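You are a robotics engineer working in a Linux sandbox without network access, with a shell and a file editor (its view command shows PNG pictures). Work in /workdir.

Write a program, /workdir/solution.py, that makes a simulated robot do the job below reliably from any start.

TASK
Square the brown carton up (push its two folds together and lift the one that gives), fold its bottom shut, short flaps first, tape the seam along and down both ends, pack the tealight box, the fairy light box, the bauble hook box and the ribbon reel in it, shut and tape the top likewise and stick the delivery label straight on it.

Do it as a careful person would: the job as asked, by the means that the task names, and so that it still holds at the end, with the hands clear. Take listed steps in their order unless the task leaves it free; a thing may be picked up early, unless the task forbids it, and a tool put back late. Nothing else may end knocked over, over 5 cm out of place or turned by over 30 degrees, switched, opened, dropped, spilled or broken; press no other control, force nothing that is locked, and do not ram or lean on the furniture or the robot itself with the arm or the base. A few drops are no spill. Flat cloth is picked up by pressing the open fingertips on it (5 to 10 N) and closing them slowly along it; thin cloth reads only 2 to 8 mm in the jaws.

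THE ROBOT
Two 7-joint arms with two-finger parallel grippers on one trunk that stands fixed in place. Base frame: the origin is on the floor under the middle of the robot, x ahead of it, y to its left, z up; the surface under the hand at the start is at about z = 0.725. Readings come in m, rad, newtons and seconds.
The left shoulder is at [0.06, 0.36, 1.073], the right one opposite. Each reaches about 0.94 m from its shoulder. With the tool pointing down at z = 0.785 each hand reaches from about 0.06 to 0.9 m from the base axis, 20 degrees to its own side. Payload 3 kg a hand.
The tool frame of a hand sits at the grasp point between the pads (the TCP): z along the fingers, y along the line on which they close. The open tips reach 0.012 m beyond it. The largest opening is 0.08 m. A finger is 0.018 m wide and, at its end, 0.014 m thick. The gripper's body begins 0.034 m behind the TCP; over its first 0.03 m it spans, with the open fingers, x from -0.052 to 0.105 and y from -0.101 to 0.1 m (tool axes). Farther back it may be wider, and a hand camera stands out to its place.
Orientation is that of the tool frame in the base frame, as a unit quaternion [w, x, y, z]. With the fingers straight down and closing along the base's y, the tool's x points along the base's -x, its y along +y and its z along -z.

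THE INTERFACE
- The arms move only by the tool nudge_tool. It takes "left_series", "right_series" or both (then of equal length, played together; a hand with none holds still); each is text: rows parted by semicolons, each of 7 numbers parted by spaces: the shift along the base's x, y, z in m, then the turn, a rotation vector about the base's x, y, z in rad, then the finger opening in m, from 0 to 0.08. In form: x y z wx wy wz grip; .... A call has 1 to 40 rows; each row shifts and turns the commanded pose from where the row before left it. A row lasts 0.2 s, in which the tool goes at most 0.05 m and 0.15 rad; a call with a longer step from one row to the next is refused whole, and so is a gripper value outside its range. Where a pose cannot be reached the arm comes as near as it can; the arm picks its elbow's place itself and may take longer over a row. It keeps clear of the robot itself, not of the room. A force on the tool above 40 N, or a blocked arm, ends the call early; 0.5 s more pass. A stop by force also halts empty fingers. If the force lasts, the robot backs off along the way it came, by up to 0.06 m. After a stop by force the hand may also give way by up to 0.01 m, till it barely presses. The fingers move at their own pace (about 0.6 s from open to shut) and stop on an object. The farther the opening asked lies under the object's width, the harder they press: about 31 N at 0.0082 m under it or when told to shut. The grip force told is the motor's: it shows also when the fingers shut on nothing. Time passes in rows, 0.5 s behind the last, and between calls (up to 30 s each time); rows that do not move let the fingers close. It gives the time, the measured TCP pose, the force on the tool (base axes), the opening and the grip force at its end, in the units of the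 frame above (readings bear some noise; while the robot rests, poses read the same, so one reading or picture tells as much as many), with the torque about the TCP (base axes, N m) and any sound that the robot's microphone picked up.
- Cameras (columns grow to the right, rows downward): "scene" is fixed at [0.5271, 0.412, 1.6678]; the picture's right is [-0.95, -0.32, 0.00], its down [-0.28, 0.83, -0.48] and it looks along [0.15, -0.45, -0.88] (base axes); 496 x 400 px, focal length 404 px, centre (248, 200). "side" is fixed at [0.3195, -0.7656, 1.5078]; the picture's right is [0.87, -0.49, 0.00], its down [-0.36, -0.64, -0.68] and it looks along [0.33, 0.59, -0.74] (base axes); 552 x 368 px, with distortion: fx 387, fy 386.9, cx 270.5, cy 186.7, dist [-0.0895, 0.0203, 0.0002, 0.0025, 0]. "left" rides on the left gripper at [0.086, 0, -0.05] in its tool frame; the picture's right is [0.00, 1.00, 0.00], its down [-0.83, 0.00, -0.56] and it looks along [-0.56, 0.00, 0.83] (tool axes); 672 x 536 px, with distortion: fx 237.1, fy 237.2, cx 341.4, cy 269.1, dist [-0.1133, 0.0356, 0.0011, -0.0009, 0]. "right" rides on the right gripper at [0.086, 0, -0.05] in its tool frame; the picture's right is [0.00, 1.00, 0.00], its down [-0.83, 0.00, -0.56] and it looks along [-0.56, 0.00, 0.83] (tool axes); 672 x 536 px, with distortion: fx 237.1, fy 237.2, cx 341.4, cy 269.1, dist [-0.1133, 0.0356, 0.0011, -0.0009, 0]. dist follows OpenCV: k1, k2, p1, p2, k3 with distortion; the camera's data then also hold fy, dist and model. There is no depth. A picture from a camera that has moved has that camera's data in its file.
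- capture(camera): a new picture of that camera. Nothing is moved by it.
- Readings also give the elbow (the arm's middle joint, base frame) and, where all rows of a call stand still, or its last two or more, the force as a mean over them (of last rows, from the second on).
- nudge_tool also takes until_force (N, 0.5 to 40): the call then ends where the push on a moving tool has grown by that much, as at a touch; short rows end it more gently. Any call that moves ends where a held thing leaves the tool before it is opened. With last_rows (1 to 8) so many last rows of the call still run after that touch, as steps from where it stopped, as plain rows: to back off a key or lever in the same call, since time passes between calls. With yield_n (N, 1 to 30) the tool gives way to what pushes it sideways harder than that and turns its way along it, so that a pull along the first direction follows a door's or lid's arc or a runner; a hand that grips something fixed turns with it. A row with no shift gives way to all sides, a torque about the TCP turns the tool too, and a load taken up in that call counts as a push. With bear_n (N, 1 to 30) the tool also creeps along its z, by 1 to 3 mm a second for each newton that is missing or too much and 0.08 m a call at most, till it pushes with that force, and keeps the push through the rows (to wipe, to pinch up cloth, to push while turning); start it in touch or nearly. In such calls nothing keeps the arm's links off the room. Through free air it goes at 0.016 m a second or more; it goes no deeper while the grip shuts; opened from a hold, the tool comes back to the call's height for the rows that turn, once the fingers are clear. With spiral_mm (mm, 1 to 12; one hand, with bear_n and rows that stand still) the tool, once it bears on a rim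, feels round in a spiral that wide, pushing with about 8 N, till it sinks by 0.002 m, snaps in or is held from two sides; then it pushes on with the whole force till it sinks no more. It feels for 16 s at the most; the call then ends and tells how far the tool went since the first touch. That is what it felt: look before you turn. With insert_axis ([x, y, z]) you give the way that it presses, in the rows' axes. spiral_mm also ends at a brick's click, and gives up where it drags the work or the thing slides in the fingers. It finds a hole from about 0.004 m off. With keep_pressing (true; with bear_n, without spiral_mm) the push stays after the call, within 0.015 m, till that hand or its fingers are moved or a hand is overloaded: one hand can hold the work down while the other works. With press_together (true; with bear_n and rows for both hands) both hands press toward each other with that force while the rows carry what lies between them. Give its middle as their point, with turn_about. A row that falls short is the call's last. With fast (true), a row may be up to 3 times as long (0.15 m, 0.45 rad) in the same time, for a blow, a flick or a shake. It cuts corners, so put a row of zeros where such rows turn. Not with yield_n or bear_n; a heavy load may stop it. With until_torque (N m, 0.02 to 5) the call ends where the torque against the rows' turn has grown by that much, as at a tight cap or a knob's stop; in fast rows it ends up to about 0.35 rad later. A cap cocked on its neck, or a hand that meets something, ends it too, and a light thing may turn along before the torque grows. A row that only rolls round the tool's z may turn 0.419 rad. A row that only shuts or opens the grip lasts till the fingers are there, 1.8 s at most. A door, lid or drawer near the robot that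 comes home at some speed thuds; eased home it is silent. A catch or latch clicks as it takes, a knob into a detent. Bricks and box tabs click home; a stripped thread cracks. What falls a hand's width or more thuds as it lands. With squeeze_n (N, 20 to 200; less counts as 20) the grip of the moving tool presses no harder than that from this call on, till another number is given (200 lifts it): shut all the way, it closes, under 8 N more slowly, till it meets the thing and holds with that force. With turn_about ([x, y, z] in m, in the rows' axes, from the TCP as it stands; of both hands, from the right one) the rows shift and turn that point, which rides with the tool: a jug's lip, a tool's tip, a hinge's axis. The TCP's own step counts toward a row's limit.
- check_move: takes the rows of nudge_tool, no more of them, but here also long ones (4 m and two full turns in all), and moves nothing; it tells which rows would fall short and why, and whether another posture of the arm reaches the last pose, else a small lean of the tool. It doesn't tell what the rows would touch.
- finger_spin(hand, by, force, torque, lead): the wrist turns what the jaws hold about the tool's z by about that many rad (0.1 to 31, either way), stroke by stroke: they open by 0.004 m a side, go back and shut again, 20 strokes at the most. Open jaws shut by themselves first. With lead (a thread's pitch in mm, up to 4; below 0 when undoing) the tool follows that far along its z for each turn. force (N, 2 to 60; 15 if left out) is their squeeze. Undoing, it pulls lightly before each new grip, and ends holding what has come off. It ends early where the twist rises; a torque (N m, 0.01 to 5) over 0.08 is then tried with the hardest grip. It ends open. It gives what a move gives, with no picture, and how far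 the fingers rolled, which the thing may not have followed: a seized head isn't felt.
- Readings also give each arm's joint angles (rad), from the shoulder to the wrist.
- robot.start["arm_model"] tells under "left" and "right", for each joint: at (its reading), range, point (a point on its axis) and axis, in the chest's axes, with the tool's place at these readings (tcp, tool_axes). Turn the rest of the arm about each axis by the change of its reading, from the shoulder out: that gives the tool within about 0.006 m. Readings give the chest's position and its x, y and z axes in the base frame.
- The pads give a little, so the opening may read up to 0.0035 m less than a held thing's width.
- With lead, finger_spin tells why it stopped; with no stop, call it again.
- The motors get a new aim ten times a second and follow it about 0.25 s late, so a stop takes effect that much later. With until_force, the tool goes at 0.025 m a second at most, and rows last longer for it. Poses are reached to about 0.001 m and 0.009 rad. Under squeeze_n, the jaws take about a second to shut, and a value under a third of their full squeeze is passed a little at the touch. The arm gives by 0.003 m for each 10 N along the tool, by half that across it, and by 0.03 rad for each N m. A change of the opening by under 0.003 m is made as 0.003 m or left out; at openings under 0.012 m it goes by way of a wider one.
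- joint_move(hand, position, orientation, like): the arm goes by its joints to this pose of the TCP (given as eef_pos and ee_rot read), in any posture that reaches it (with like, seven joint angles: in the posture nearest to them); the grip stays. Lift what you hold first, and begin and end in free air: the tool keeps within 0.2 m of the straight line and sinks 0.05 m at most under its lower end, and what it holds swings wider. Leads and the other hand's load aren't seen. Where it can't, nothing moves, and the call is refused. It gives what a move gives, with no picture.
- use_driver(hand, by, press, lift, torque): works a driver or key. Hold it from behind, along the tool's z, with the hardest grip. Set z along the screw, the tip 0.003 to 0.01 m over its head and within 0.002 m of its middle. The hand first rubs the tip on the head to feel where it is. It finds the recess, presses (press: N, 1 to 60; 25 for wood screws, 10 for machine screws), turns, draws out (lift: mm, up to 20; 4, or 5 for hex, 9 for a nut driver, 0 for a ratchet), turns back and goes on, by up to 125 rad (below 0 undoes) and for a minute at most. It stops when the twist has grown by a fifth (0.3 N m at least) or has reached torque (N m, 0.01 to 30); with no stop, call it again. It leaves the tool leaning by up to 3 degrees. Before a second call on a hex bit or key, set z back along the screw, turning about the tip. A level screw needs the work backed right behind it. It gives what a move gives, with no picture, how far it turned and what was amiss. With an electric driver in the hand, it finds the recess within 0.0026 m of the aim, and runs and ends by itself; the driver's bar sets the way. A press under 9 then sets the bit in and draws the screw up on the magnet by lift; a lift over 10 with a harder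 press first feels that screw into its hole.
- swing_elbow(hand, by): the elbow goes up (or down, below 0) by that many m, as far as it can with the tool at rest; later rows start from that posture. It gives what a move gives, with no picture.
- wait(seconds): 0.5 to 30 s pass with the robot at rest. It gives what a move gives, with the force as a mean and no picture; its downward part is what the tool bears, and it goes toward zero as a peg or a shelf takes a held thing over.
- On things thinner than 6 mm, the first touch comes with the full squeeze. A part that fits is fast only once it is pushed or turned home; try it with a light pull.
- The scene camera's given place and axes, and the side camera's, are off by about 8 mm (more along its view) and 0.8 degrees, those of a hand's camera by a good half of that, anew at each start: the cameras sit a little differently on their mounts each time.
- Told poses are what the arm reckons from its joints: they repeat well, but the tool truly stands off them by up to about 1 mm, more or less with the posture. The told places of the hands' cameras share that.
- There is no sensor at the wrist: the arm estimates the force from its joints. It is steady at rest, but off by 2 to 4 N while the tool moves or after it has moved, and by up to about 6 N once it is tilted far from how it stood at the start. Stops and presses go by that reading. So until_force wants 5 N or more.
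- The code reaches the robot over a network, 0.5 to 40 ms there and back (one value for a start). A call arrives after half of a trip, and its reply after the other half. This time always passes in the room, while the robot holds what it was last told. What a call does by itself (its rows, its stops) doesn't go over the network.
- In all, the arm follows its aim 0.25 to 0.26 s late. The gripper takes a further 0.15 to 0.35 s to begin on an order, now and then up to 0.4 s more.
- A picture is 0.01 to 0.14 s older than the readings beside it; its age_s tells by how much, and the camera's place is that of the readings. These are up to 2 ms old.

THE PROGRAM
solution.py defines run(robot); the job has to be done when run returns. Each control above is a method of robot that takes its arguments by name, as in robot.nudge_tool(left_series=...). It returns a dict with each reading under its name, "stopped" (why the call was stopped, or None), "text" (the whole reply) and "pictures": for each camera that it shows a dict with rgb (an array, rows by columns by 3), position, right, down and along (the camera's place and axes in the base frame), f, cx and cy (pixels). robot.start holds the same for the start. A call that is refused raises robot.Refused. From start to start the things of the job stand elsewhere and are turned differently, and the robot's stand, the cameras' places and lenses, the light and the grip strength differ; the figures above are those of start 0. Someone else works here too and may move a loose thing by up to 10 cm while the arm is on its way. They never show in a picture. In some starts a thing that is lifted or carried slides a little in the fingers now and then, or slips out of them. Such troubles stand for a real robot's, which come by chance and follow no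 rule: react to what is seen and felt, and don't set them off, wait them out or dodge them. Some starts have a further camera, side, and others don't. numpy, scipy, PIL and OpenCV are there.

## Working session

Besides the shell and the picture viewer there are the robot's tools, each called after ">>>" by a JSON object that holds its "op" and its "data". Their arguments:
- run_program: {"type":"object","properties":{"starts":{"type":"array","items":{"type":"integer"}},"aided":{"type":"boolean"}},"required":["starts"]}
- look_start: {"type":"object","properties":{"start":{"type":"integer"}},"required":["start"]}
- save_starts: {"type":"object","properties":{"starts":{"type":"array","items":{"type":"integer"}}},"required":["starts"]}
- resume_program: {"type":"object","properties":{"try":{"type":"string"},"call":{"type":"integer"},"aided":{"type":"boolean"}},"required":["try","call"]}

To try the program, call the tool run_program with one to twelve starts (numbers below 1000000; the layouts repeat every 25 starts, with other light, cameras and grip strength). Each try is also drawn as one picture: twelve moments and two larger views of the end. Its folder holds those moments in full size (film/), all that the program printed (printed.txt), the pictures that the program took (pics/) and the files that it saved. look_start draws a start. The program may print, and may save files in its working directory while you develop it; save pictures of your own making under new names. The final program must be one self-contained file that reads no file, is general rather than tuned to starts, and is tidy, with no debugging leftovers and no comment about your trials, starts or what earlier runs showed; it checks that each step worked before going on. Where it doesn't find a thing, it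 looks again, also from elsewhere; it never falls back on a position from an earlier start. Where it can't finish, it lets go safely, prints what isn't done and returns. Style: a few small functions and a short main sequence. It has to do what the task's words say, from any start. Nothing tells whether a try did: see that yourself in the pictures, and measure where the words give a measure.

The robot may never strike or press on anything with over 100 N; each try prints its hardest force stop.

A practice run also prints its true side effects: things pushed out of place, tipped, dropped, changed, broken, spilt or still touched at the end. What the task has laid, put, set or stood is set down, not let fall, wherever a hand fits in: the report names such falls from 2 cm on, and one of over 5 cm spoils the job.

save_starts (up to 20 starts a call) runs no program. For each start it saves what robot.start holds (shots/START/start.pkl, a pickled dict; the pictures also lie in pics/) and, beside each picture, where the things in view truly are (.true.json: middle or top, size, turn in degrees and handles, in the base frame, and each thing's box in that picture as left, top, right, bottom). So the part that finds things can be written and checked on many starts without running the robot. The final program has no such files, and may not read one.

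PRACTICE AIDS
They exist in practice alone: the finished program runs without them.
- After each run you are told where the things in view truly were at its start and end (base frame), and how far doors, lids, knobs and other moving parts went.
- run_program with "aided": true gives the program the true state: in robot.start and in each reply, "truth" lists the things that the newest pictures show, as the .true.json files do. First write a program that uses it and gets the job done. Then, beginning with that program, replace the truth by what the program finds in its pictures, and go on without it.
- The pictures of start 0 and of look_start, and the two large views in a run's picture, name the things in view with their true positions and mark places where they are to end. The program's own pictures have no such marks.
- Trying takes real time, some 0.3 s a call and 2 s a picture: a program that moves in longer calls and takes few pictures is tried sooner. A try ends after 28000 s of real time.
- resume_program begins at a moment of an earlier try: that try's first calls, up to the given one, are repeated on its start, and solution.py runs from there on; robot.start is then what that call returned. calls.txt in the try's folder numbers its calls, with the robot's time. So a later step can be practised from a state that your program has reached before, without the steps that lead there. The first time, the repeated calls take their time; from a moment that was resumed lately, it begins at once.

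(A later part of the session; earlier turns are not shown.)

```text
truly, parts that move: brown carton back bottom flap turns from 90 (shut) to 0 (open) degrees: 0 at the start, -100.3 to 90.3 on the way, 90 at the end; brown carton front bottom flap turns from 90 (shut) to 0 (open) degrees: 0 at the start, -99.2 to 90.4 on the way, 90 at the end; brown carton back wall turns from 90 (shut) to 0 (open) degrees: 178 at the start, 45 to 178 on the way, 91.6 at the end; brown carton left bottom flap turns from 90 (shut) to 0 (open) degrees: 0 at the start, 0 to 103.6 on the way, 89.7 at the end; brown carton left wall turns from 90 (shut) to 0 (open) degrees: 2 at the start, 2 to 135 on the way, 88.4 at the end; brown carton back top flap turns from 90 (shut) to 0 (open) degrees: 0 at the start, -97.3 to 90.3 on the way, 90.1 at the end; brown carton front top flap turns from 90 (shut) to 0 (open) degrees: 0 at the start, -114.8 to 90.3 on the way, 90.2 at the end; brown carton left top flap turns from 90 (shut) to 0 (open) degrees: 0 at the start, -84.8 to 105.1 on the way, 89.9 at the end

start 8: the program ran to its end; ended at 775 s after 456 calls; force stops 0; side effects: none; picture: runs/050_start8/film.png
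truly, at the start (base frame, m): brown carton middle [0.662, -0.158, 0.727], turned -81.0 degrees; tealight box middle [0.634, 0.102, 0.743], turned 77.0 degrees; brown carton inside top [0.618, -0.165, 0.803], turned -81.0 degrees; fairy light box middle [0.684, 0.24, 0.745], turned 135.0 degrees; bauble hook box middle [0.868, 0.205, 0.737], turned 73.0 degrees; ribbon reel middle [0.802, 0.312, 0.74], turned 147.0 degrees; delivery label middle [0.698, -0.687, 0.8], turned -108.0 degrees; brown carton back bottom flap middle [0.598, -0.32, 0.736], turned to 0.0 degrees (shut 90.0, open 0.0); brown carton front bottom flap middle [0.574, -0.172, 0.727], turned to 0.0 degrees (shut 90.0, open 0.0); brown carton left bottom flap middle [0.572, -0.137, 0.733], turned to 0.0 degrees (shut 90.0, open 0.0); brown carton back wall middle [0.685, -0.306, 0.736], turned to 178.0 degrees (shut 90.0, open 0.0); brown carton right wall middle [0.691, -0.341, 0.729], turned to 2.0 degrees (shut 90.0, open 0.0); brown carton left wall middle [0.656, -0.123, 0.733], turned to 2.0 degrees (shut 90.0, open 0.0); brown carton left top flap middle [0.74, -0.11, 0.733], turned to 0.0 degrees (shut 90.0, open 0.0); brown carton back top flap middle [0.773, -0.292, 0.736], turned to 0.0 degrees (shut 90.0, open 0.0)
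truly, at the end (base frame, m): brown carton middle [0.655, -0.058, 0.777], turned -9.0 degrees; tealight box middle [0.676, -0.13, 0.75], turned -103.0 degrees; brown carton inside top [0.643, -0.134, 0.733], turned -9.0 degrees; fairy light box middle [0.614, -0.131, 0.751], turned -95.0 degrees; bauble hook box middle [0.651, -0.103, 0.781], turned 82.0 degrees; delivery label middle [0.63, -0.102, 0.83], turned -99.0 degrees; red tape gun middle [0.795, -0.466, 0.754], turned 5.0 degrees; label feeder middle [0.723, -0.695, 0.762], turned -108.0 degrees; brown carton back top flap middle [0.638, -0.173, 0.828], turned to 90.0 degrees (shut 90.0, open 0.0); wooden gift tray middle [0.706, 0.64, 0.74], turned -90.0 degrees; brown carton back wall middle [0.633, -0.21, 0.777], turned to 90.5 degrees (shut 90.0, open 0.0); brown carton right top flap middle [0.716, -0.145, 0.824], turned to 89.9 degrees (shut 90.0, open 0.0)
truly, parts that move: brown carton back bottom flap turns from 90 (shut) to 0 (open) degrees: 0 at the start, -99.6 to 90.3 on the way, 90 at the end; brown carton front bottom flap turns from 90 (shut) to 0 (open) degrees: 0 at the start, -99.2 to 90.3 on the way, 90 at the end; brown carton left bottom flap turns from 90 (shut) to 0 (open) degrees: 0 at the start, 0 to 104.1 on the way, 89.7 at the end; brown carton back wall turns from 90 (shut) to 0 (open) degrees: 178 at the start, 45 to 178 on the way, 90.5 at the end; brown carton right wall turns from 90 (shut) to 0 (open) degrees: 2 at the start, 2 to 89.6 on the way, 89.5 at the end; brown carton left wall turns from 90 (shut) to 0 (open) degrees: 2 at the start, 2 to 135 on the way, 89.5 at the end; brown carton left top flap turns from 90 (shut) to 0 (open) degrees: 0 at the start, -85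 to 101.3 on the way, 89.9 at the end; brown carton back top flap turns from 90 (shut) to 0 (open) degrees: 0 at the start, -95.8 to 90.3 on the way, 90 at the end

start 10: the program ran to its end; ended at 537 s after 325 calls; force stops 0; side effects: none; picture: runs/050_start10/film.png
truly, at the start (base frame, m): brown carton middle [0.701, -0.12, 0.727], turned -90.0 degrees; tealight box middle [0.582, 0.083, 0.743], turned -46.0 degrees; brown carton inside top [0.656, -0.12, 0.803], turned -90.0 degrees; fairy light box middle [0.77, 0.295, 0.745], turned 66.0 degrees; bauble hook box middle [0.895, -0.08, 0.737], turned 174.0 degrees; ribbon reel middle [0.888, 0.175, 0.74], turned 135.0 degrees; delivery label middle [0.801, -0.645, 0.8], turned -90.0 degrees; brown carton back bottom flap middle [0.612, -0.27, 0.736], turned to 0.0 degrees (shut 90.0, open 0.0); brown carton front bottom flap middle [0.612, -0.12, 0.727], turned to 0.0 degrees (shut 90.0, open 0.0); brown carton back wall middle [0.701, -0.27, 0.736], turned to 178.0 degrees (shut 90.0, open 0.0); brown carton right wall middle [0.701, -0.305, 0.729], turned to 2.0 degrees (shut 90.0, open 0.0); brown carton left bottom flap middle [0.616, -0.085, 0.733], turned to 0.0 degrees (shut 90.0, open 0.0); brown carton left wall middle [0.701, -0.085, 0.733], turned to 2.0 degrees (shut 90.0, open 0.0); brown carton back top flap middle [0.79, -0.27, 0.736], turned to 0.0 degrees (shut 90.0, open 0.0); red tape gun middle [0.725, -0.483, 0.754], turned 5.0 degrees; brown carton left top flap middle [0.786, -0.085, 0.733], turned to 0.0 degrees (shut 90.0, open 0.0)
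truly, at the end (base frame, m): brown carton middle [0.65, -0.067, 0.777], turned -8.0 degrees; tealight box middle [0.668, -0.157, 0.749], turned 78.0 degrees; brown carton inside top [0.639, -0.143, 0.733], turned -8.0 degrees; fairy light box middle [0.608, -0.146, 0.752], turned 88.0 degrees; bauble hook box middle [0.649, -0.111, 0.781], turned 82.0 degrees; ribbon reel middle [0.959, 0.164, 0.74], turned 136.0 degrees; delivery label middle [0.801, -0.645, 0.8], turned -90.0 degrees; red tape gun middle [0.724, -0.485, 0.754], turned 5.0 degrees; brown carton back top flap middle [0.625, -0.25, 0.851], turned to -53.9 degrees (shut 90.0, open 0.0); label feeder middle [0.827, -0.645, 0.762], turned -90.0 degrees; brown carton back wall middle [0.63, -0.22, 0.777], turned to 90.8 degrees (shut 90.0, open 0.0); wooden gift tray middle [0.706, 0.64, 0.74], turned -90.0 degrees; brown carton right top flap middle [0.779, -0.163, 0.85], turned to -47.2 degrees (shut 90.0, open 0.0)
truly, parts that move: brown carton back bottom flap turns from 90 (shut) to 0 (open) degrees: 0 at the start, -99.3 to 90.3 on the way, 90 at the end; brown carton front bottom flap turns from 90 (shut) to 0 (open) degrees: 0 at the start, -99.7 to 90.3 on the way, 90.1 at the end; brown carton back wall turns from 90 (shut) to 0 (open) degrees: 178 at the start, 45 to 178 on the way, 90.8 at the end; brown carton right wall turns from 90 (shut) to 0 (open) degrees: 2 at the start, 2 to 135 on the way, 89.2 at the end; brown carton left bottom flap turns from 90 (shut) to 0 (open) degrees: 0 at the start, 0 to 103.5 on the way, 89.8 at the end; brown carton left wall turns from 90 (shut) to 0 (open) degrees: 2 at the start, 2 to 135 on the way, 89.2 at the end; brown carton back top flap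 turns from 90 (shut) to 0 (open) degrees: 0 at the start, -96.2 to 5.8 on the way, -53.9 at the end; brown carton left top flap turns from 90 (shut) to 0 (open) degrees: 0 at the start, -85.2 to 0.3 on the way, -48.6 at the end

start 12: the program ran to its end; ended at 44 s after 39 calls; force stops 0; side effects: none; picture: runs/050_start12/film.png
truly, at the start (base frame, m): brown carton middle [0.659, -0.015, 0.727], turned -83.0 degrees; tealight box middle [0.611, 0.287, 0.743], turned -156.0 degrees; brown carton inside top [0.615, -0.021, 0.803], turned -83.0 degrees; fairy light box middle [0.831, 0.151, 0.745], turned -121.0 degrees; bauble hook box middle [0.858, -0.053, 0.737], turned -133.0 degrees; ribbon reel middle [0.763, 0.268, 0.74], turned -65.0 degrees; delivery label middle [0.752, -0.592, 0.8], turned -97.0 degrees; brown carton back bottom flap middle [0.588, -0.175, 0.736], turned to 0.0 degrees (shut 90.0, open 0.0); brown carton back wall middle [0.676, -0.164, 0.736], turned to 178.0 degrees (shut 90.0, open 0.0); brown carton front bottom flap middle [0.571, -0.026, 0.727], turned to 0.0 degrees (shut 90.0, open 0.0); brown carton left bottom flap middle [0.571, 0.01, 0.733], turned to 0.0 degrees (shut 90.0, open 0.0); brown carton left wall middle [0.655, 0.019, 0.733], turned to 2.0 degrees (shut 90.0, open 0.0); brown carton left top flap middle [0.739, 0.029, 0.733], turned to 0.0 degrees (shut 90.0, open 0.0); brown carton back top flap middle [0.765, -0.154, 0.736], turned to 0.0 degrees (shut 90.0, open 0.0); brown carton front top flap middle [0.747, -0.005, 0.727], turned to 0.0 degrees (shut 90.0, open 0.0); red tape gun middle [0.734, -0.41, 0.754], turned 9.0 degrees
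truly, at the end (base frame, m): brown carton middle [0.662, -0.037, 0.727], turned -103.0 degrees; tealight box middle [0.611, 0.287, 0.743], turned -156.0 degrees; brown carton inside top [0.619, -0.027, 0.803], turned -103.0 degrees; fairy light box middle [0.831, 0.151, 0.745], turned -121.0 degrees; bauble hook box middle [0.858, -0.053, 0.737], turned -153.0 degrees; ribbon reel middle [0.763, 0.268, 0.74], turned -65.0 degrees; delivery label middle [0.752, -0.592, 0.8], turned -97.0 degrees; brown carton left top flap middle [0.753, -0.021, 0.733], turned to 0.0 degrees (shut 90.0, open 0.0); brown carton front top flap middle [0.749, -0.056, 0.727], turned to 0.0 degrees (shut 90.0, open 0.0); brown carton left wall middle [0.67, -0.002, 0.733], turned to 2.0 degrees (shut 90.0, open 0.0); brown carton back top flap middle [0.717, -0.202, 0.736], turned to 0.0 degrees (shut 90.0, open 0.0); carton leaflet middle [1.066, -0.122, 0.858], turned -89.0 degrees; brown carton back wall middle [0.63, -0.183, 0.736], turned to 178.0 degrees (shut 90.0, open 0.0); brown carton left bottom flap middle [0.587, 0.016, 0.733], turned to 0.0 degrees (shut 90.0, open 0.0); brown carton front bottom flap middle [0.576, -0.017, 0.727], turned to 0.1 degrees (shut 90.0, open 0.0); brown carton back bottom flap middle [0.543, -0.164, 0.736], turned to 0.0 degrees (shut 90.0, open 0.0)
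truly, parts that move: brown carton back bottom flap turns from 90 (shut) to 0 (open) degrees: 0 at the start, 0 to 0 on the way, 0 at the end; brown carton back wall turns from 90 (shut) to 0 (open) degrees: 178 at the start, 178 to 178 on the way, 178 at the end; brown carton front bottom flap turns from 90 (shut) to 0 (open) degrees: 0 at the start, 0 to 0.1 on the way, 0.1 at the end; brown carton left bottom flap turns from 90 (shut) to 0 (open) degrees: 0 at the start, 0 to 0 on the way, 0 at the end; brown carton left wall turns from 90 (shut) to 0 (open) degrees: 2 at the start, 2 to 2 on the way, 2 at the end; brown carton left top flap turns from 90 (shut) to 0 (open) degrees: 0 at the start, 0 to 0 on the way, 0 at the end; brown carton back top flap turns from 90 (shut) to 0 (open) degrees: 0 at the start, 0 to 0 on the way, 0 at the end; brown carton front top flap turns from 90 (shut) to 0 (open) degrees: 0 at the start, 0 to 0 on the way, 0 at the end

start 13: the program ran to its end; ended at 409 s after 223 calls; force stops 0; side effects: none; picture: runs/050_start13/film.png
truly, at the start (base frame, m): brown carton middle [0.694, -0.109, 0.727], turned -83.0 degrees; tealight box middle [0.687, 0.232, 0.743], turned 125.0 degrees; brown carton inside top [0.65, -0.115, 0.803], turned -83.0 degrees; fairy light box middle [0.91, 0.271, 0.745], turned -13.0 degrees; bauble hook box middle [0.677, 0.098, 0.737], turned 146.0 degrees; ribbon reel middle [0.841, 0.064, 0.74], turned -133.0 degrees; delivery label middle [0.876, -0.604, 0.8], turned -108.0 degrees; brown carton back bottom flap middle [0.624, -0.269, 0.736], turned to 0.0 degrees (shut 90.0, open 0.0); brown carton right bottom flap middle [0.633, -0.303, 0.729], turned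 to -0.0 degrees (shut 90.0, open 0.0); brown carton back wall middle [0.713, -0.258, 0.736], turned to 178.0 degrees (shut 90.0, open 0.0); brown carton right wall middle [0.717, -0.293, 0.729], turned to 2.0 degrees (shut 90.0, open 0.0); brown carton front bottom flap middle [0.606, -0.12, 0.727], turned to 0.0 degrees (shut 90.0, open 0.0); brown carton left bottom flap middle [0.606, -0.085, 0.733], turned to 0.0 degrees (shut 90.0, open 0.0); brown carton back top flap middle [0.801, -0.247, 0.736], turned to 0.0 degrees (shut 90.0, open 0.0); red tape gun middle [0.762, -0.438, 0.754], turned 3.0 degrees; brown carton left wall middle [0.69, -0.075, 0.733], turned to 2.0 degrees (shut 90.0, open 0.0)
truly, at the end (base frame, m): brown carton middle [0.649, -0.063, 0.777], turned -8.0 degrees; tealight box middle [0.691, 0.192, 0.743], turned 138.0 degrees; brown carton inside top [0.639, -0.139, 0.733], turned -8.0 degrees; fairy light box middle [0.91, 0.271, 0.745], turned -13.0 degrees; bauble hook box middle [0.677, 0.098, 0.737], turned 146.0 degrees; ribbon reel middle [0.841, 0.064, 0.74], turned -133.0 degrees; delivery label middle [0.876, -0.604, 0.8], turned -108.0 degrees; brown carton front top flap middle [0.654, -0.032, 0.849], turned to -57.0 degrees (shut 90.0, open 0.0); brown carton back top flap middle [0.626, -0.247, 0.85], turned to -55.2 degrees (shut 90.0, open 0.0); red tape gun middle [0.767, -0.439, 0.754], turned 3.0 degrees; brown carton left top flap middle [0.5, -0.121, 0.849], turned to -50.1 degrees (shut 90.0, open 0.0); brown carton front bottom flap middle [0.644, -0.101, 0.727], turned to 90.1 degrees (shut 90.0, open 0.0); brown carton right top flap middle [0.779, -0.158, 0.85], turned to -47.9 degrees (shut 90.0, open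 0.0); brown carton left wall middle [0.529, -0.125, 0.777], turned to 89.4 degrees (shut 90.0, open 0.0); brown carton back wall middle [0.63, -0.216, 0.777], turned to 90.6 degrees (shut 90.0, open 0.0); brown carton right wall middle [0.751, -0.155, 0.777], turned to 89.4 degrees (shut 90.0, open 0.0)
truly, parts that move: brown carton back bottom flap turns from 90 (shut) to 0 (open) degrees: 0 at the start, -99.7 to 90.3 on the way, 90 at the end; brown carton right bottom flap turns from 90 (shut) to 0 (open) degrees: -0 at the start, -0 to 106 on the way, 89.8 at the end; brown carton back wall turns from 90 (shut) to 0 (open) degrees: 178 at the start, 45 to 178 on the way, 90.6 at the end; brown carton right wall turns from 90 (shut) to 0 (open) degrees: 2 at the start, 2 to 135 on the way, 89.4 at the end; brown carton front bottom flap turns from 90 (shut) to 0 (open) degrees: 0 at the start, -99.5 to 90.3 on the way, 90.1 at the end; brown carton left bottom flap turns from 90 (shut) to 0 (open) degrees: 0 at the start, 0 to 104.2 on the way, 89.8 at the end; brown carton back top flap turns from 90 (shut) to 0 (open) degrees: 0 at the start, -98.5 to 4 on the way, -55.2 at the end; brown carton left wall turns from 90 (shut) to 0 (open) degrees: 2 at the start, 2 to 135 on the way, 89.4 at the end

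start 17: the program ran to its end; ended at 781 s after 464 calls; force stops 0; side effects: none; picture: runs/050_start17/film.png
truly, at the start (base frame, m): brown carton middle [0.654, -0.071, 0.727], turned -82.0 degrees; tealight box middle [0.686, 0.255, 0.743], turned -172.0 degrees; brown carton inside top [0.609, -0.078, 0.803], turned -82.0 degrees; fairy light box middle [0.867, 0.334, 0.745], turned -11.0 degrees; bauble hook box middle [0.922, 0.177, 0.737], turned 25.0 degrees; ribbon reel middle [0.759, 0.137, 0.74], turned -106.0 degrees; delivery label middle [0.889, -0.619, 0.8], turned -105.0 degrees; brown carton back bottom flap middle [0.588, -0.232, 0.736], turned to 0.0 degrees (shut 90.0, open 0.0); brown carton back wall middle [0.675, -0.219, 0.736], turned to 178.0 degrees (shut 90.0, open 0.0); brown carton back top flap middle [0.763, -0.206, 0.736], turned to 0.0 degrees (shut 90.0, open 0.0); brown carton front bottom flap middle [0.566, -0.084, 0.727], turned to 0.0 degrees (shut 90.0, open 0.0); brown carton left bottom flap middle [0.564, -0.049, 0.733], turned to 0.0 degrees (shut 90.0, open 0.0); red tape gun middle [0.827, -0.434, 0.754], turned 2.0 degrees; brown carton left wall middle [0.648, -0.036, 0.733], turned to 2.0 degrees (shut 90.0, open 0.0); brown carton front top flap middle [0.741, -0.058, 0.727], turned to 0.0 degrees (shut 90.0, open 0.0); brown carton left top flap middle [0.732, -0.024, 0.733], turned to 0.0 degrees (shut 90.0, open 0.0)
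truly, at the end (base frame, m): brown carton middle [0.651, -0.059, 0.777], turned -12.0 degrees; tealight box middle [0.666, -0.146, 0.749], turned 72.0 degrees; brown carton inside top [0.636, -0.134, 0.733], turned -12.0 degrees; fairy light box middle [0.604, -0.136, 0.752], turned 82.0 degrees; bauble hook box middle [0.649, -0.106, 0.781], turned 80.0 degrees; ribbon reel middle [0.63, -0.175, 0.784], turned 78.0 degrees; delivery label middle [0.627, -0.103, 0.83], turned -102.0 degrees; red tape gun middle [0.831, -0.433, 0.754], turned 2.0 degrees; brown carton back top flap middle [0.632, -0.173, 0.828], turned to 90.1 degrees (shut 90.0, open 0.0); brown carton back wall middle [0.624, -0.211, 0.777], turned to 91.7 degrees (shut 90.0, open 0.0); label feeder middle [0.914, -0.625, 0.762], turned -105.0 degrees; brown carton right top flap middle [0.71, -0.151, 0.824], turned to 89.9 degrees (shut 90.0, open 0.0); wooden gift tray middle [0.756, 0.69, 0.74], turned -90.0 degrees
truly, parts that move: brown carton back bottom flap turns from 90 (shut) to 0 (open) degrees: 0 at the start, -98.9 to 90.3 on the way, 90 at the end; brown carton back wall turns from 90 (shut) to 0 (open) degrees: 178 at the start, 45 to 178 on the way, 91.7 at the end; brown carton back top flap turns from 90 (shut) to 0 (open) degrees: 0 at the start, -96.4 to 90.3 on the way, 90.1 at the end; brown carton front bottom flap turns from 90 (shut) to 0 (open) degrees: 0 at the start, -100.4 to 90.3 on the way, 90 at the end; brown carton left bottom flap turns from 90 (shut) to 0 (open) degrees: 0 at the start, 0 to 103.2 on the way, 89.7 at the end; brown carton left wall turns from 90 (shut) to 0 (open) degrees: 2 at the start, 2 to 135 on the way, 88.3 at the end; brown carton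 front top flap turns from 90 (shut) to 0 (open) degrees: 0 at the start, -99.2 to 90.3 on the way, 90.2 at the end; brown carton left top flap turns from 90 (shut) to 0 (open) degrees: 0 at the start, -84 to 101 on the way, 89.9 at the end

start 19: the program ran to its end; ended at 604 s after 372 calls; force stops 1, the hardest at 42 N; side effects: order carton front top is still touched; picture: runs/050_start19/film.png
truly, at the start (base frame, m): brown carton middle [0.717, -0.11, 0.727], turned -75.0 degrees; tealight box middle [0.686, 0.099, 0.743], turned 149.0 degrees; brown carton inside top [0.674, -0.121, 0.803], turned -75.0 degrees; fairy light box middle [0.874, 0.072, 0.745], turned 130.0 degrees; bauble hook box middle [0.718, 0.227, 0.737], turned 42.0 degrees; ribbon reel middle [0.876, 0.268, 0.74], turned 176.0 degrees; delivery label middle [0.787, -0.698, 0.8], turned -71.0 degrees; brown carton back bottom flap middle [0.669, -0.277, 0.736], turned to 0.0 degrees (shut 90.0, open 0.0); brown carton right bottom flap middle [0.682, -0.31, 0.729], turned to -0.0 degrees (shut 90.0, open 0.0); brown carton back wall middle [0.755, -0.255, 0.736], turned to 178.0 degrees (shut 90.0, open 0.0); brown carton front bottom flap middle [0.631, -0.132, 0.727], turned to 0.0 degrees (shut 90.0, open 0.0); brown carton left bottom flap middle [0.626, -0.097, 0.733], turned to 0.0 degrees (shut 90.0, open 0.0); brown carton left wall middle [0.708, -0.076, 0.733], turned to 2.0 degrees (shut 90.0, open 0.0); brown carton back top flap middle [0.841, -0.232, 0.736], turned to 0.0 degrees (shut 90.0, open 0.0); brown carton left top flap middle [0.791, -0.054, 0.733], turned to 0.0 degrees (shut 90.0, open 0.0); brown carton front top flap middle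 [0.803, -0.087, 0.727], turned to 0.0 degrees (shut 90.0, open 0.0)
truly, at the end (base frame, m): brown carton middle [0.652, -0.115, 0.777], turned -19.0 degrees; tealight box middle [0.658, -0.2, 0.749], turned -114.0 degrees; brown carton inside top [0.628, -0.188, 0.733], turned -19.0 degrees; fairy light box middle [0.6, -0.185, 0.751], turned -105.0 degrees; bauble hook box middle [0.645, -0.157, 0.781], turned 74.0 degrees; ribbon reel middle [0.624, -0.219, 0.784], turned 95.0 degrees; delivery label middle [0.787, -0.698, 0.8], turned -71.0 degrees; brown carton front top flap middle [0.656, -0.105, 0.865], turned to -15.6 degrees (shut 90.0, open 0.0); brown carton back top flap middle [0.598, -0.291, 0.851], turned to -53.4 degrees (shut 90.0, open 0.0); brown carton left top flap middle [0.551, -0.161, 0.85], turned to 48.2 degrees (shut 90.0, open 0.0); brown carton right top flap middle [0.704, -0.215, 0.844], turned to 59.3 degrees (shut 90.0, open 0.0); brown carton back wall middle [0.608, -0.262, 0.778], turned to 92.0 degrees (shut 90.0, open 0.0); brown carton front bottom flap middle [0.64, -0.151, 0.727], turned to 90.0 degrees (shut 90.0, open 0.0); brown carton left wall middle [0.524, -0.152, 0.777], turned to 88.0 degrees (shut 90.0, open 0.0); brown carton left bottom flap middle [0.561, -0.164, 0.731], turned to 89.7 degrees (shut 90.0, open 0.0); brown carton back bottom flap middle [0.62, -0.226, 0.727], turned to 89.9 degrees (shut 90.0, open 0.0)
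truly, parts that move: brown carton back bottom flap turns from 90 (shut) to 0 (open) degrees: 0 at the start, -99.3 to 90.3 on the way, 89.9 at the end; brown carton right bottom flap turns from 90 (shut) to 0 (open) degrees: -0 at the start, -0 to 103.3 on the way, 89.7 at the end; brown carton back wall turns from 90 (shut) to 0 (open) degrees: 178 at the start, 45 to 178 on the way, 92 at the end; brown carton front bottom flap turns from 90 (shut) to 0 (open) degrees: 0 at the start, -99.8 to 90.3 on the way, 90 at the end; brown carton left bottom flap turns from 90 (shut) to 0 (open) degrees: 0 at the start, 0 to 102.2 on the way, 89.7 at the end; brown carton left wall turns from 90 (shut) to 0 (open) degrees: 2 at the start, 2 to 135 on the way, 88 at the end; brown carton back top flap turns from 90 (shut) to 0 (open) degrees: 0 at the start, -96.7 to 5.6 on the way, -53.4 at the end; brown carton left top flap turns from 90 (shut) to 0 (open) degrees: 0 at the start, -84.9 to 101.5 on the way, 48.2 at the end

start 21: the program ran to its end; ended at 787 s after 466 calls; force stops 0; side effects: none; picture: runs/050_start21/film.png
truly, at the start (base frame, m): brown carton middle [0.658, -0.14, 0.727], turned -75.0 degrees; tealight box middle [0.625, 0.186, 0.743], turned 171.0 degrees; brown carton inside top [0.615, -0.151, 0.803], turned -75.0 degrees; fairy light box middle [0.662, 0.087, 0.745], turned -53.0 degrees; bauble hook box middle [0.815, 0.001, 0.737], turned -107.0 degrees; ribbon reel middle [0.774, 0.181, 0.74], turned -128.0 degrees; delivery label middle [0.712, -0.706, 0.8], turned -71.0 degrees; brown carton back bottom flap middle [0.61, -0.308, 0.736], turned to 0.0 degrees (shut 90.0, open 0.0); brown carton right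 bottom flap middle [0.622, -0.341, 0.729], turned to -0.0 degrees (shut 90.0, open 0.0); brown carton back wall middle [0.696, -0.285, 0.736], turned to 178.0 degrees (shut 90.0, open 0.0); red tape gun middle [0.711, -0.482, 0.754], turned 26.0 degrees; brown carton left bottom flap middle [0.567, -0.128, 0.733], turned to 0.0 degrees (shut 90.0, open 0.0); brown carton front bottom flap middle [0.572, -0.163, 0.727], turned to 0.0 degrees (shut 90.0, open 0.0); brown carton left wall middle [0.649, -0.106, 0.733], turned to 2.0 degrees (shut 90.0, open 0.0); brown carton back top flap middle [0.782, -0.263, 0.736], turned to 0.0 degrees (shut 90.0, open 0.0); brown carton left top flap middle [0.731, -0.085, 0.733], turned to 0.0 degrees (shut 90.0, open 0.0)
truly, at the end (base frame, m): brown carton middle [0.649, -0.052, 0.777], turned -12.0 degrees; tealight box middle [0.664, -0.136, 0.749], turned 73.0 degrees; brown carton inside top [0.632, -0.127, 0.733], turned -12.0 degrees; fairy light box middle [0.605, -0.131, 0.751], turned 82.0 degrees; bauble hook box middle [0.645, -0.1, 0.781], turned 79.0 degrees; ribbon reel middle [0.631, -0.165, 0.784], turned 79.0 degrees; delivery label middle [0.624, -0.092, 0.83], turned -102.0 degrees; red tape gun middle [0.709, -0.473, 0.754], turned 26.0 degrees; label feeder middle [0.736, -0.697, 0.762], turned -71.0 degrees; wooden gift tray middle [0.706, 0.64, 0.74], turned -90.0 degrees; brown carton back top flap middle [0.628, -0.166, 0.828], turned to 90.0 degrees (shut 90.0, open 0.0); brown carton back wall middle [0.62, -0.203, 0.777], turned to 91.6 degrees (shut 90.0, open 0.0); brown carton right top flap middle [0.706, -0.144, 0.824], turned to 89.9 degrees (shut 90.0, open 0.0)
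truly, parts that move: brown carton back bottom flap turns from 90 (shut) to 0 (open) degrees: 0 at the start, -99.6 to 90.3 on the way, 90 at the end; brown carton right bottom flap turns from 90 (shut) to 0 (open) degrees: -0 at the start, -0 to 103.8 on the way, 89.7 at the end; brown carton back wall turns from 90 (shut) to 0 (open) degrees: 178 at the start, 45 to 178 on the way, 91.6 at the end; brown carton left bottom flap turns from 90 (shut) to 0 (open) degrees: 0 at the start, 0 to 104.9 on the way, 89.7 at the end; brown carton front bottom flap turns from 90 (shut) to 0 (open) degrees: 0 at the start, -99 to 90.3 on the way, 90 at the end; brown carton left wall turns from 90 (shut) to 0 (open) degrees: 2 at the start, 2 to 135 on the way, 88.4 at the end; brown carton back top flap turns from 90 (shut) to 0 (open) degrees: 0 at the start, -96.1 to 90.3 on the way, 90 at the end; brown carton left top flap turns from 90 (shut) to 0 (open) degrees: 0 at the start, -84.2 to 101.3 on the way, 89.9 at the end

start 22: the program ran to its end; ended at 823 s after 483 calls; force stops 0; side effects: none; picture: runs/050_start22/film.png
truly, at the start (base frame, m): brown carton middle [0.719, -0.097, 0.727], turned -90.0 degrees; tealight box middle [0.639, 0.17, 0.743], turned 5.0 degrees; brown carton inside top [0.675, -0.097, 0.803], turned -90.0 degrees; fairy light box middle [0.721, 0.093, 0.745], turned 3.0 degrees; bauble hook box middle [0.902, 0.09, 0.737], turned 151.0 degrees; ribbon reel middle [0.601, 0.064, 0.74], turned -159.0 degrees; delivery label middle [0.798, -0.657, 0.8], turned -101.0 degrees; brown carton back bottom flap middle [0.631, -0.247, 0.736], turned to 0.0 degrees (shut 90.0, open 0.0); brown carton back wall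 middle [0.72, -0.247, 0.736], turned to 178.0 degrees (shut 90.0, open 0.0); brown carton front bottom flap middle [0.631, -0.097, 0.727], turned to 0.0 degrees (shut 90.0, open 0.0); brown carton back top flap middle [0.809, -0.246, 0.736], turned to 0.0 degrees (shut 90.0, open 0.0); brown carton left bottom flap middle [0.634, -0.062, 0.733], turned to 0.0 degrees (shut 90.0, open 0.0); red tape gun middle [0.757, -0.479, 0.754], turned 0.0 degrees; brown carton left wall middle [0.719, -0.062, 0.733], turned to 2.0 degrees (shut 90.0, open 0.0); brown carton front top flap middle [0.808, -0.096, 0.727], turned to 0.0 degrees (shut 90.0, open 0.0); brown carton left top flap middle [0.804, -0.061, 0.733], turned to 0.0 degrees (shut 90.0, open 0.0)
truly, at the end (base frame, m): brown carton middle [0.645, -0.062, 0.777], turned -9.0 degrees; tealight box middle [0.661, -0.145, 0.749], turned 76.0 degrees; brown carton inside top [0.633, -0.138, 0.733], turned -9.0 degrees; fairy light box middle [0.602, -0.14, 0.752], turned 85.0 degrees; bauble hook box middle [0.642, -0.107, 0.781], turned 82.0 degrees; ribbon reel middle [0.629, -0.176, 0.784], turned 81.0 degrees; delivery label middle [0.618, -0.105, 0.83], turned -100.0 degrees; red tape gun middle [0.759, -0.481, 0.754], turned 0.0 degrees; label feeder middle [0.824, -0.662, 0.762], turned -101.0 degrees; brown carton back top flap middle [0.628, -0.176, 0.828], turned to 90.1 degrees (shut 90.0, open 0.0); brown carton back wall middle [0.622, -0.214, 0.777], turned to 90.8 degrees (shut 90.0, open 0.0); wooden gift tray middle [0.706, 0.64, 0.74], turned -90.0 degrees; brown carton right top flap middle [0.706, -0.15, 0.824], turned to 89.9 degrees (shut 90.0, open 0.0); brown carton left top flap middle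 [0.561, -0.125, 0.824], turned to 89.9 degrees (shut 90.0, open 0.0)
truly, parts that move: brown carton back bottom flap turns from 90 (shut) to 0 (open) degrees: 0 at the start, -100.2 to 90.3 on the way, 90 at the end; brown carton back wall turns from 90 (shut) to 0 (open) degrees: 178 at the start, 45 to 178 on the way, 90.8 at the end; brown carton front bottom flap turns from 90 (shut) to 0 (open) degrees: 0 at the start, -99.5 to 90.3 on the way, 90 at the end; brown carton back top flap turns from 90 (shut) to 0 (open) degrees: 0 at the start, -97.4 to 90.3 on the way, 90.1 at the end; brown carton left bottom flap turns from 90 (shut) to 0 (open) degrees: 0 at the start, 0 to 104.2 on the way, 89.7 at the end; brown carton left wall turns from 90 (shut) to 0 (open) degrees: 2 at the start, 2 to 135 on the way, 89.2 at the end; brown carton front top flap turns from 90 (shut) to 0 (open) degrees: 0 at the start, -100.5 to 90.3 on the way, 90.2 at the end; brown carton left top flap turns from 90 (shut) to 0 (open) degrees: 0 at the start, -85.5 to 103 on the way, 89.9 at the end

start 23: the program ran to its end; ended at 298 s after 150 calls; force stops 0; side effects: order gun is still touched; picture: runs/050_start23/film.png
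truly, at the start (base frame, m): brown carton middle [0.696, -0.049, 0.727], turned -75.0 degrees; tealight box middle [0.69, 0.162, 0.743], turned -128.0 degrees; brown carton inside top [0.653, -0.061, 0.803], turned -75.0 degrees; fairy light box middle [0.903, 0.326, 0.745], turned -43.0 degrees; bauble hook box middle [0.845, 0.205, 0.737], turned -99.0 degrees; ribbon reel middle [0.756, 0.33, 0.74], turned -84.0 degrees; delivery label middle [0.734, -0.639, 0.8], turned -78.0 degrees; brown carton back bottom flap middle [0.649, -0.217, 0.736], turned to 0.0 degrees (shut 90.0, open 0.0); brown carton right bottom flap middle [0.661, -0.25, 0.729], turned to -0.0 degrees (shut 90.0, open 0.0); brown carton front bottom flap middle [0.61, -0.072, 0.727], turned to 0.0 degrees (shut 90.0, open 0.0); brown carton left bottom flap middle [0.605, -0.037, 0.733], turned to 0.0 degrees (shut 90.0, open 0.0); brown carton back wall middle [0.735, -0.194, 0.736], turned to 178.0 degrees (shut 90.0, open 0.0); brown carton left wall middle [0.687, -0.016, 0.733], turned to 2.0 degrees (shut 90.0, open 0.0); brown carton left top flap middle [0.77, 0.006, 0.733], turned to 0.0 degrees (shut 90.0, open 0.0); brown carton front top flap middle [0.782, -0.027, 0.727], turned to 0.0 degrees (shut 90.0, open 0.0)
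truly, at the end (base frame, m): brown carton middle [0.657, -0.071, 0.851], turned 174.0 degrees; tealight box middle [0.69, 0.162, 0.743], turned -128.0 degrees; brown carton inside top [0.649, -0.148, 0.896], turned 174.0 degrees; fairy light box middle [0.903, 0.326, 0.745], turned -43.0 degrees; bauble hook box middle [0.845, 0.205, 0.737], turned -99.0 degrees; ribbon reel middle [0.756, 0.33, 0.74], turned -84.0 degrees; delivery label middle [0.734, -0.639, 0.8], turned -78.0 degrees; red tape gun middle [0.8, -0.44, 0.754], turned 16.0 degrees; label feeder middle [0.76, -0.634, 0.762], turned -78.0 degrees; brown carton back top flap middle [0.641, -0.224, 0.763], turned to 1.0 degrees (shut 90.0, open 0.0); brown carton back wall middle [0.641, -0.224, 0.851], turned to 90.2 degrees (shut 90.0, open 0.0); brown carton left top flap middle [0.76, -0.159, 0.767], turned to 0.0 degrees (shut 90.0, open 0.0); brown carton left wall middle [0.76, -0.159, 0.851], turned to 89.8 degrees (shut 90.0, open 0.0); brown carton back bottom flap middle [0.645, -0.186, 0.902], turned to 90.1 degrees (shut 90.0, open 0.0); brown carton left bottom flap middle [0.722, -0.155, 0.898], turned to 89.9 degrees (shut 90.0, open 0.0); brown carton front bottom flap middle [0.653, -0.109, 0.902], turned to 90.2 degrees (shut 90.0, open 0.0)
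truly, parts that move: brown carton back bottom flap turns from 90 (shut) to 0 (open) degrees: 0 at the start, -99.4 to 90.3 on the way, 90.1 at the end; brown carton right bottom flap turns from 90 (shut) to 0 (open) degrees: -0 at the start, -0 to 104.3 on the way, 89.9 at the end; brown carton front bottom flap turns from 90 (shut) to 0 (open) degrees: 0 at the start, -99.9 to 90.3 on the way, 90.2 at the end; brown carton left bottom flap turns from 90 (shut) to 0 (open) degrees: 0 at the start, 0 to 102.7 on the way, 89.9 at the end; brown carton back wall turns from 90 (shut) to 0 (open) degrees: 178 at the start, 45 to 178 on the way, 90.2 at the end; brown carton left wall turns from 90 (shut) to 0 (open) degrees: 2 at the start, 2 to 135 on the way, 89.8 at the end; brown carton left top flap turns from 90 (shut) to 0 (open) degrees: 0 at the start, 0 to 0 on the way, 0 at the end; brown carton front top flap turns from 90 (shut) to 0 (open) degrees: 0 at the start, 0 to 5 on the way, 1.6 at the end
```

```bash
cd /workdir; for d in runs/050_*; do echo "## $d: $(grep '^==' $d/log.txt | tail -1)"; grep "TROUBLE\|MOVED\|park \|label (" $d/log.txt | cut -c1-330; done
```

```text
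## runs/050_start10: == 16 pack ['ribbon reel'] call 310 t=515.1
   MOVED ribbon reel [  0.888   0.175 135.   ] [  0.959   0.164 136.   ]
TROUBLE the ribbon reel cannot be gripped ['run:1010', 'pack:896', 'move_aside:869', 'choose_grasp:828']
## runs/050_start12: == 2 clear_behind  call 25 t=26.3
TROUBLE stopped in row 2 (right hand): the held thing left the tool; the commanded pose is now the measured one ['run:1009', 'clear_behind:890', 'move_aside:872', 'pick:843', 'shift:173', 'move:169']
## runs/050_start13: == 13 pack ['tealight box'] call 210 t=399.8
TROUBLE stopped in row 8 (left hand): the held thing left the tool; the commanded pose is now the measured one ['run:1009', 'pack:900', 'approach:418', 'travel:184', 'move:169']
## runs/050_start17: == 21 done  call 463 t=776.5
   label (array([-0.017,  0.029,  0.83 ]), -102.0, 0, [0.83, 0.83])
## runs/050_start19: == 17 shut_flaps [-58] call 345 t=545.4
   MOVED bauble hook box [ 0.718  0.227 42.   ] [ 0.625  0.198 40.   ]
TROUBLE stopped in row 16 (left hand): the force on the tool passed its limit at 42 N (the readings are from after the stop); the commanded pose is now the measured one ['run:1009', 'shut_flaps:657', 'fold_long_flaps:648', 'move:169']
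## runs/050_start2: == 20 stick_label  call 418 t=682.8
   park right hand out of reach, approached as far as the arm can: row 3 (row 3: joint 5, 6 at its end (1 is at the shoulder); short by 0.023 m and 0.0 rad)
TROUBLE stopped in row 4 (right hand): the force on the tool passed its limit at 40 N (the readings are from after the stop); the commanded pose is now the measured one ['run:1009', 'stick_label:968', 'move:169']
## runs/050_start21: == 21 done  call 465 t=783.5
   label (array([-0.018,  0.033,  0.83 ]), -102.0, 0, [0.83, 0.831])
## runs/050_start22: == 21 done  call 482 t=819.5
   label (array([-0.02,  0.03,  0.83]), -100.0, 0, [0.83, 0.83])
## runs/050_start23: == 7 tape  call 104 t=209.7
TROUBLE stopped in row 35 (right hand): the held thing left the tool; the commanded pose is now the measured one ['run:1009', 'tape:755', 'put_gun_back:694', 'move:169']
## runs/050_start4: == 14 pack ['fairy light box'] call 257 t=439.6
   MOVED tealight box [ 0.599  0.259 91.   ] [ 0.614  0.322 88.   ]
TROUBLE stopped in row 2 (left hand): the held thing left the tool; the commanded pose is now the measured one ['run:1009', 'pack:898', 'pick:843', 'shift:173', 'move:169']
## runs/050_start6: == 21 done  call 487 t=828.4
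   label (array([-0.02 ,  0.031,  0.83 ]), -100.0, 0, [0.83, 0.831])
## runs/050_start8: == 21 done  call 455 t=771.0
   label (array([-0.019,  0.029,  0.83 ]), -99.0, 0, [0.83, 0.83])
```

```bash
cd /workdir
echo "#### 2"; sed -n '/== 17 /,$p' runs/050_start2/log.txt | cut -c1-200; echo "#### 19";  sed -n '/== 17 /,$p' runs/050_start19/log.txt | cut -c1-200; echo "#### 6";  sed -n '/== 17 /,$p' runs/050_start6/log.txt | cut -c1-200
```

```text
#### 2
== 17 shut_flaps [-58] call 312 t=494.9
   carton not listed True False
   swept [ 0.8 -1.9  5. ] [-4.   1.4  4.8]
   carton 3 [ 0.6395 -0.128   0.777 ] -13.0 theta 87.7 tilt 90 bb=90 bt=-55 fb=90 ft=-56 lt=60 rt=62
   carton 3 [ 0.6395 -0.128   0.777 ] -13.0 theta 87.7 tilt 90 bb=90 bt=-55 fb=90 ft=-56 lt=60 rt=62
   carton 3 [ 0.6395 -0.128   0.777 ] -13.0 theta 87.7 tilt 90 bb=90 bt=-55 ft=-56 lb=90 lt=60 rt=62
   hold [-1.8  0.8  2.3]
   A down [-1.9 -4.2  8.7]
   carton 3 [ 0.64  -0.126  0.777] -13.0 theta 87.7 tilt 90 bb=90 bt=48 fb=90 ft=47 lb=90 lt=88 rb=90 rt=89
== 18 tape  call 347 t=569.6
   at gun [-2.1  0.3  2.1]
   gun gripped 0.0221 23.1 centre [-0.0462  0.0176  0.0178] droop 20.0 twist 10.8
   gun lifted 0.0219 22.9 centre [-0.0463  0.0177  0.0175] droop 20.3 twist 10.7
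   carton 3 [ 0.64  -0.126  0.777] -13.0 theta 87.7 tilt 90 bb=90 bt=48 fb=90 ft=47 lb=90 lt=88 rt=89
   gun staged 0.0221 22.9 centre [-0.0459  0.0178  0.0179] droop 20.1 twist 10.8
   pressed [-2.1 -1.2 14.7]
   roll (0.11850000000000001, -0.05, 10) [ 2.6 -1.7 -5.5] -0.7 0.0223 heard: rip
   roll (0.11850000000000001, 0, 10) [ 3.8 -2.4 -4. ] -0.59 0.0223 
   gun on wall 0.0223 22.9 centre [-0.0453  0.0185  0.0182] droop 20.4 twist 12.4
   roll (0.0985, 0.007, -5) [ 3.9 -2.4 -2.5] -0.84 0.0239 heard: snap, rip, rip, rip
   roll (0.07350000000000001, 0.007, -15) [ 2.8 -2.   0. ] -0.75 0.0255 
   steady [-2.  -4.8 14.7]
   roll (-0.10550000000000001, 0.008, -20) [-0.5 -2.9  0. ] -0.49 0.0274 heard: ripheard: rip, snap
   gun on top 0.0274 22.9 centre [-0.0489  0.0314  0.0171] droop 18.9 twist 25.3
   roll (-0.11850000000000001, -0.004, -50) [-1.3 -1.   3.1] -1.06 0.0244 
   roll (-0.11850000000000001, -0.05, -50) [-3.7  0.6  7.9] -1.34 0.0311 
   roll (-0.1225, -0.05, -30) [-0.9 -1.4  7.8] -1.85 0.0361 
   roll (-0.1635, -0.05, -30) [-0.6 -1.4  4.7] -1.85 0.0363 
   gun back 0.0221 23.5 centre [-0.0491  0.0178  0.0268] droop 28.3 twist 10.5
   gun was [ 0.851 -0.464 -6.   ] is [ 0.862 -0.463 -6.   ]
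   carton 3 [ 0.575  -0.1135  0.777 ] -12.0 theta 87.7 tilt 90 bb=90 bt=50 fb=90 ft=49 lb=90 lt=89 rb=90 rt=89
   carton 3 [ 0.575  -0.1135  0.777 ] -12.0 theta 87.7 tilt 90 bb=90 bt=50 fb=90 ft=49 lb=90 lt=89 rb=90 rt=89
== 19 peel_label  call 405 t=668.3
   slope 33 [ 0.763 -0.645  6.   ]
   label 0.0005 (array([-0.066,  0.001,  0.926]), -84.0, 55)
== 20 stick_label  call 418 t=682.8
   carton 3 [ 0.575  -0.1135  0.777 ] -12.0 theta 87.7 tilt 90 bb=90 bt=50 fb=90 ft=49 lb=90 lt=89 rb=90 rt=89
   pinned [ 0.2 -2.3 14.2]
   park right hand out of reach, approached as far as the arm can: row 3 (row 3: joint 5, 6 at its end (1 is at the shoulder); short by 0.023 m and 0.0 rad)
   untangle left [0.384, 0.452, -0.274, 1.813, 1.344, 1.484, 0.885]
   untangle right [1.944, 0.513, -1.148, 2.025, 2.85, -0.572, -3.36]
TROUBLE stopped in row 4 (right hand): the force on the tool passed its limit at 40 N (the readings are from after the stop); the commanded pose is now the measured one ['run:1009', 'stick_label:968',
#### 19
== 17 shut_flaps [-58] call 345 t=545.4
   carton not listed True False
   swept [ 3.5 -1.7  0.9] [-2.8  1.7  2.4]
   carton 3 [ 0.6335 -0.1285  0.777 ] -13.0 theta 87.8 tilt 90 bb=90 bt=-54 fb=90 ft=-56 lt=60 rt=60
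   carton 3 [ 0.6335 -0.1285  0.777 ] -13.0 theta 87.8 tilt 90 bb=90 bt=-54 ft=-56 lb=90 lt=60 rt=60
   hold [-1.9  1.   3. ]
   A down [-0.7  3.1 12.4]
TROUBLE stopped in row 16 (left hand): the force on the tool passed its limit at 42 N (the readings are from after the stop); the commanded pose is now the measured one ['run:1009', 'shut_flaps:657', 
#### 6
== 17 shut_flaps [-58] call 353 t=577.5
   carton not listed True False
   swept [ 1.5 -0.6  4.7] [-4.4 -0.4  5.1]
   carton 3 [ 0.65   -0.1495  0.777 ] -11.0 theta 88.4 tilt 90 bb=90 bt=-54 fb=90 ft=-64 lt=63 rt=63
   carton 3 [ 0.65   -0.1495  0.777 ] -11.0 theta 88.4 tilt 90 bb=90 bt=-54 ft=-64 lt=63 rb=90 rt=63
   hold [-1.9 -0.8  0.9]
   A down [ 0.5 -3.3 10.6]
   carton 3 [ 0.6495 -0.1485  0.777 ] -11.0 theta 88.4 tilt 90 bb=90 bt=49 fb=90 ft=43 lt=88 rt=88
== 18 tape  call 384 t=652.0
   at gun [-3.9  0.2  1.3]
   gun gripped 0.0219 44.9 centre [-0.0393  0.0172  0.0147] droop 18.6 twist 10.5
   gun lifted 0.0219 45.0 centre [-0.0393  0.0168  0.0145] droop 18.8 twist 10.1
   carton 3 [ 0.6495 -0.1485  0.777 ] -11.0 theta 88.4 tilt 90 bb=90 bt=49 fb=90 ft=43 lb=90 lt=88 rt=88
   gun staged 0.0219 44.7 centre [-0.0403  0.0173  0.0143] droop 18.6 twist 10.2
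   pressed [-2.7  2.2 21.3]
   roll (0.11850000000000001, -0.05, 10) [ 2.4 -0.8 -3.3] -0.66 0.0219 heard: rip
   roll (0.11850000000000001, 0, 10) [ 3.  -1.6 -4.1] -0.76 0.0219 heard: snap, rip
   gun on wall 0.0219 44.7 centre [-0.0403  0.017   0.0141] droop 18.3 twist 10.3
   roll (0.0985, 0.007, -5) [1.  0.3 9. ] -0.14 0.0219 heard: rip
   roll (0.07350000000000001, 0.007, -15) [ 0.1 -1.7 10.7] -0.54 0.0219 heard: rip
   steady [-5.5  1.7 10.9]
   roll (-0.10550000000000001, 0.008, -20) [-0.2 -0.8  9.1] -0.48 0.0219 heard: rip, rip, rip, rip
   gun on top 0.0219 44.6 centre [-0.0402  0.0173  0.0147] droop 18.7 twist 10.9
   roll (-0.11850000000000001, -0.004, -50) [-8.8  1.6 -3.2] 1.16 0.0219 heard: rip
   roll (-0.11850000000000001, -0.05, -50) [-6.6  1.3 -3.9] 1.14 0.022 heard: rip, snap, rip
   roll (-0.1225, -0.05, -30) [-11.1   0.4   2.7] 1.09 0.022 heard: snap
   roll (-0.1635, -0.05, -30) [-2.5  1.3 -3.9] -0.03 0.022 
   gun back 0.0219 45.3 centre [-0.0395  0.0176  0.0151] droop 19.1 twist 10.6
   gun was [ 0.741 -0.476  3.   ] is [ 0.74  -0.481  2.   ]
   carton 3 [ 0.652 -0.15   0.777] -10.0 theta 88.4 tilt 90 bb=90 bt=90 fb=90 ft=90 lt=90 rt=90
== 19 peel_label  call 438 t=750.7
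   tangled right [-1.585, 0.529, 1.625, 2.218, -0.41, 0.951, -1.103]
   untangle right [-1.253, 0.332, 1.11, 1.88, -0.325, 1.14, -0.021]
   slope 33 [  0.836  -0.655 -34.   ]
   label 0.0004 (array([-0.065, -0.002,  0.927]), -124.0, 57)
== 20 stick_label  call 453 t=770.5
   carton 3 [ 0.652 -0.15   0.777] -10.0 theta 88.4 tilt 90 bb=90 bt=90 fb=90 ft=90 lb=90 lt=90 rt=90
   pinned [-2.1 -2.5 13.5]
   untangle right [2.189, -0.202, -2.384, 1.902, -0.152, 1.089, -0.14]
   dab [-3.  -1.3  4.8]
   dab [-5.3 -2.6  6.7]
   dab [-3.5 -1.   6.2]
   carton 3 [ 0.652  -0.1505  0.777 ] -10.0 theta 88.4 tilt 90 bb=90 bt=90 fb=90 ft=90 lt=90 rt=90
   label (array([-0.02 ,  0.031,  0.83 ]), -100.0, 0, [0.83, 0.831])
== 21 done  call 487 t=828.4
```

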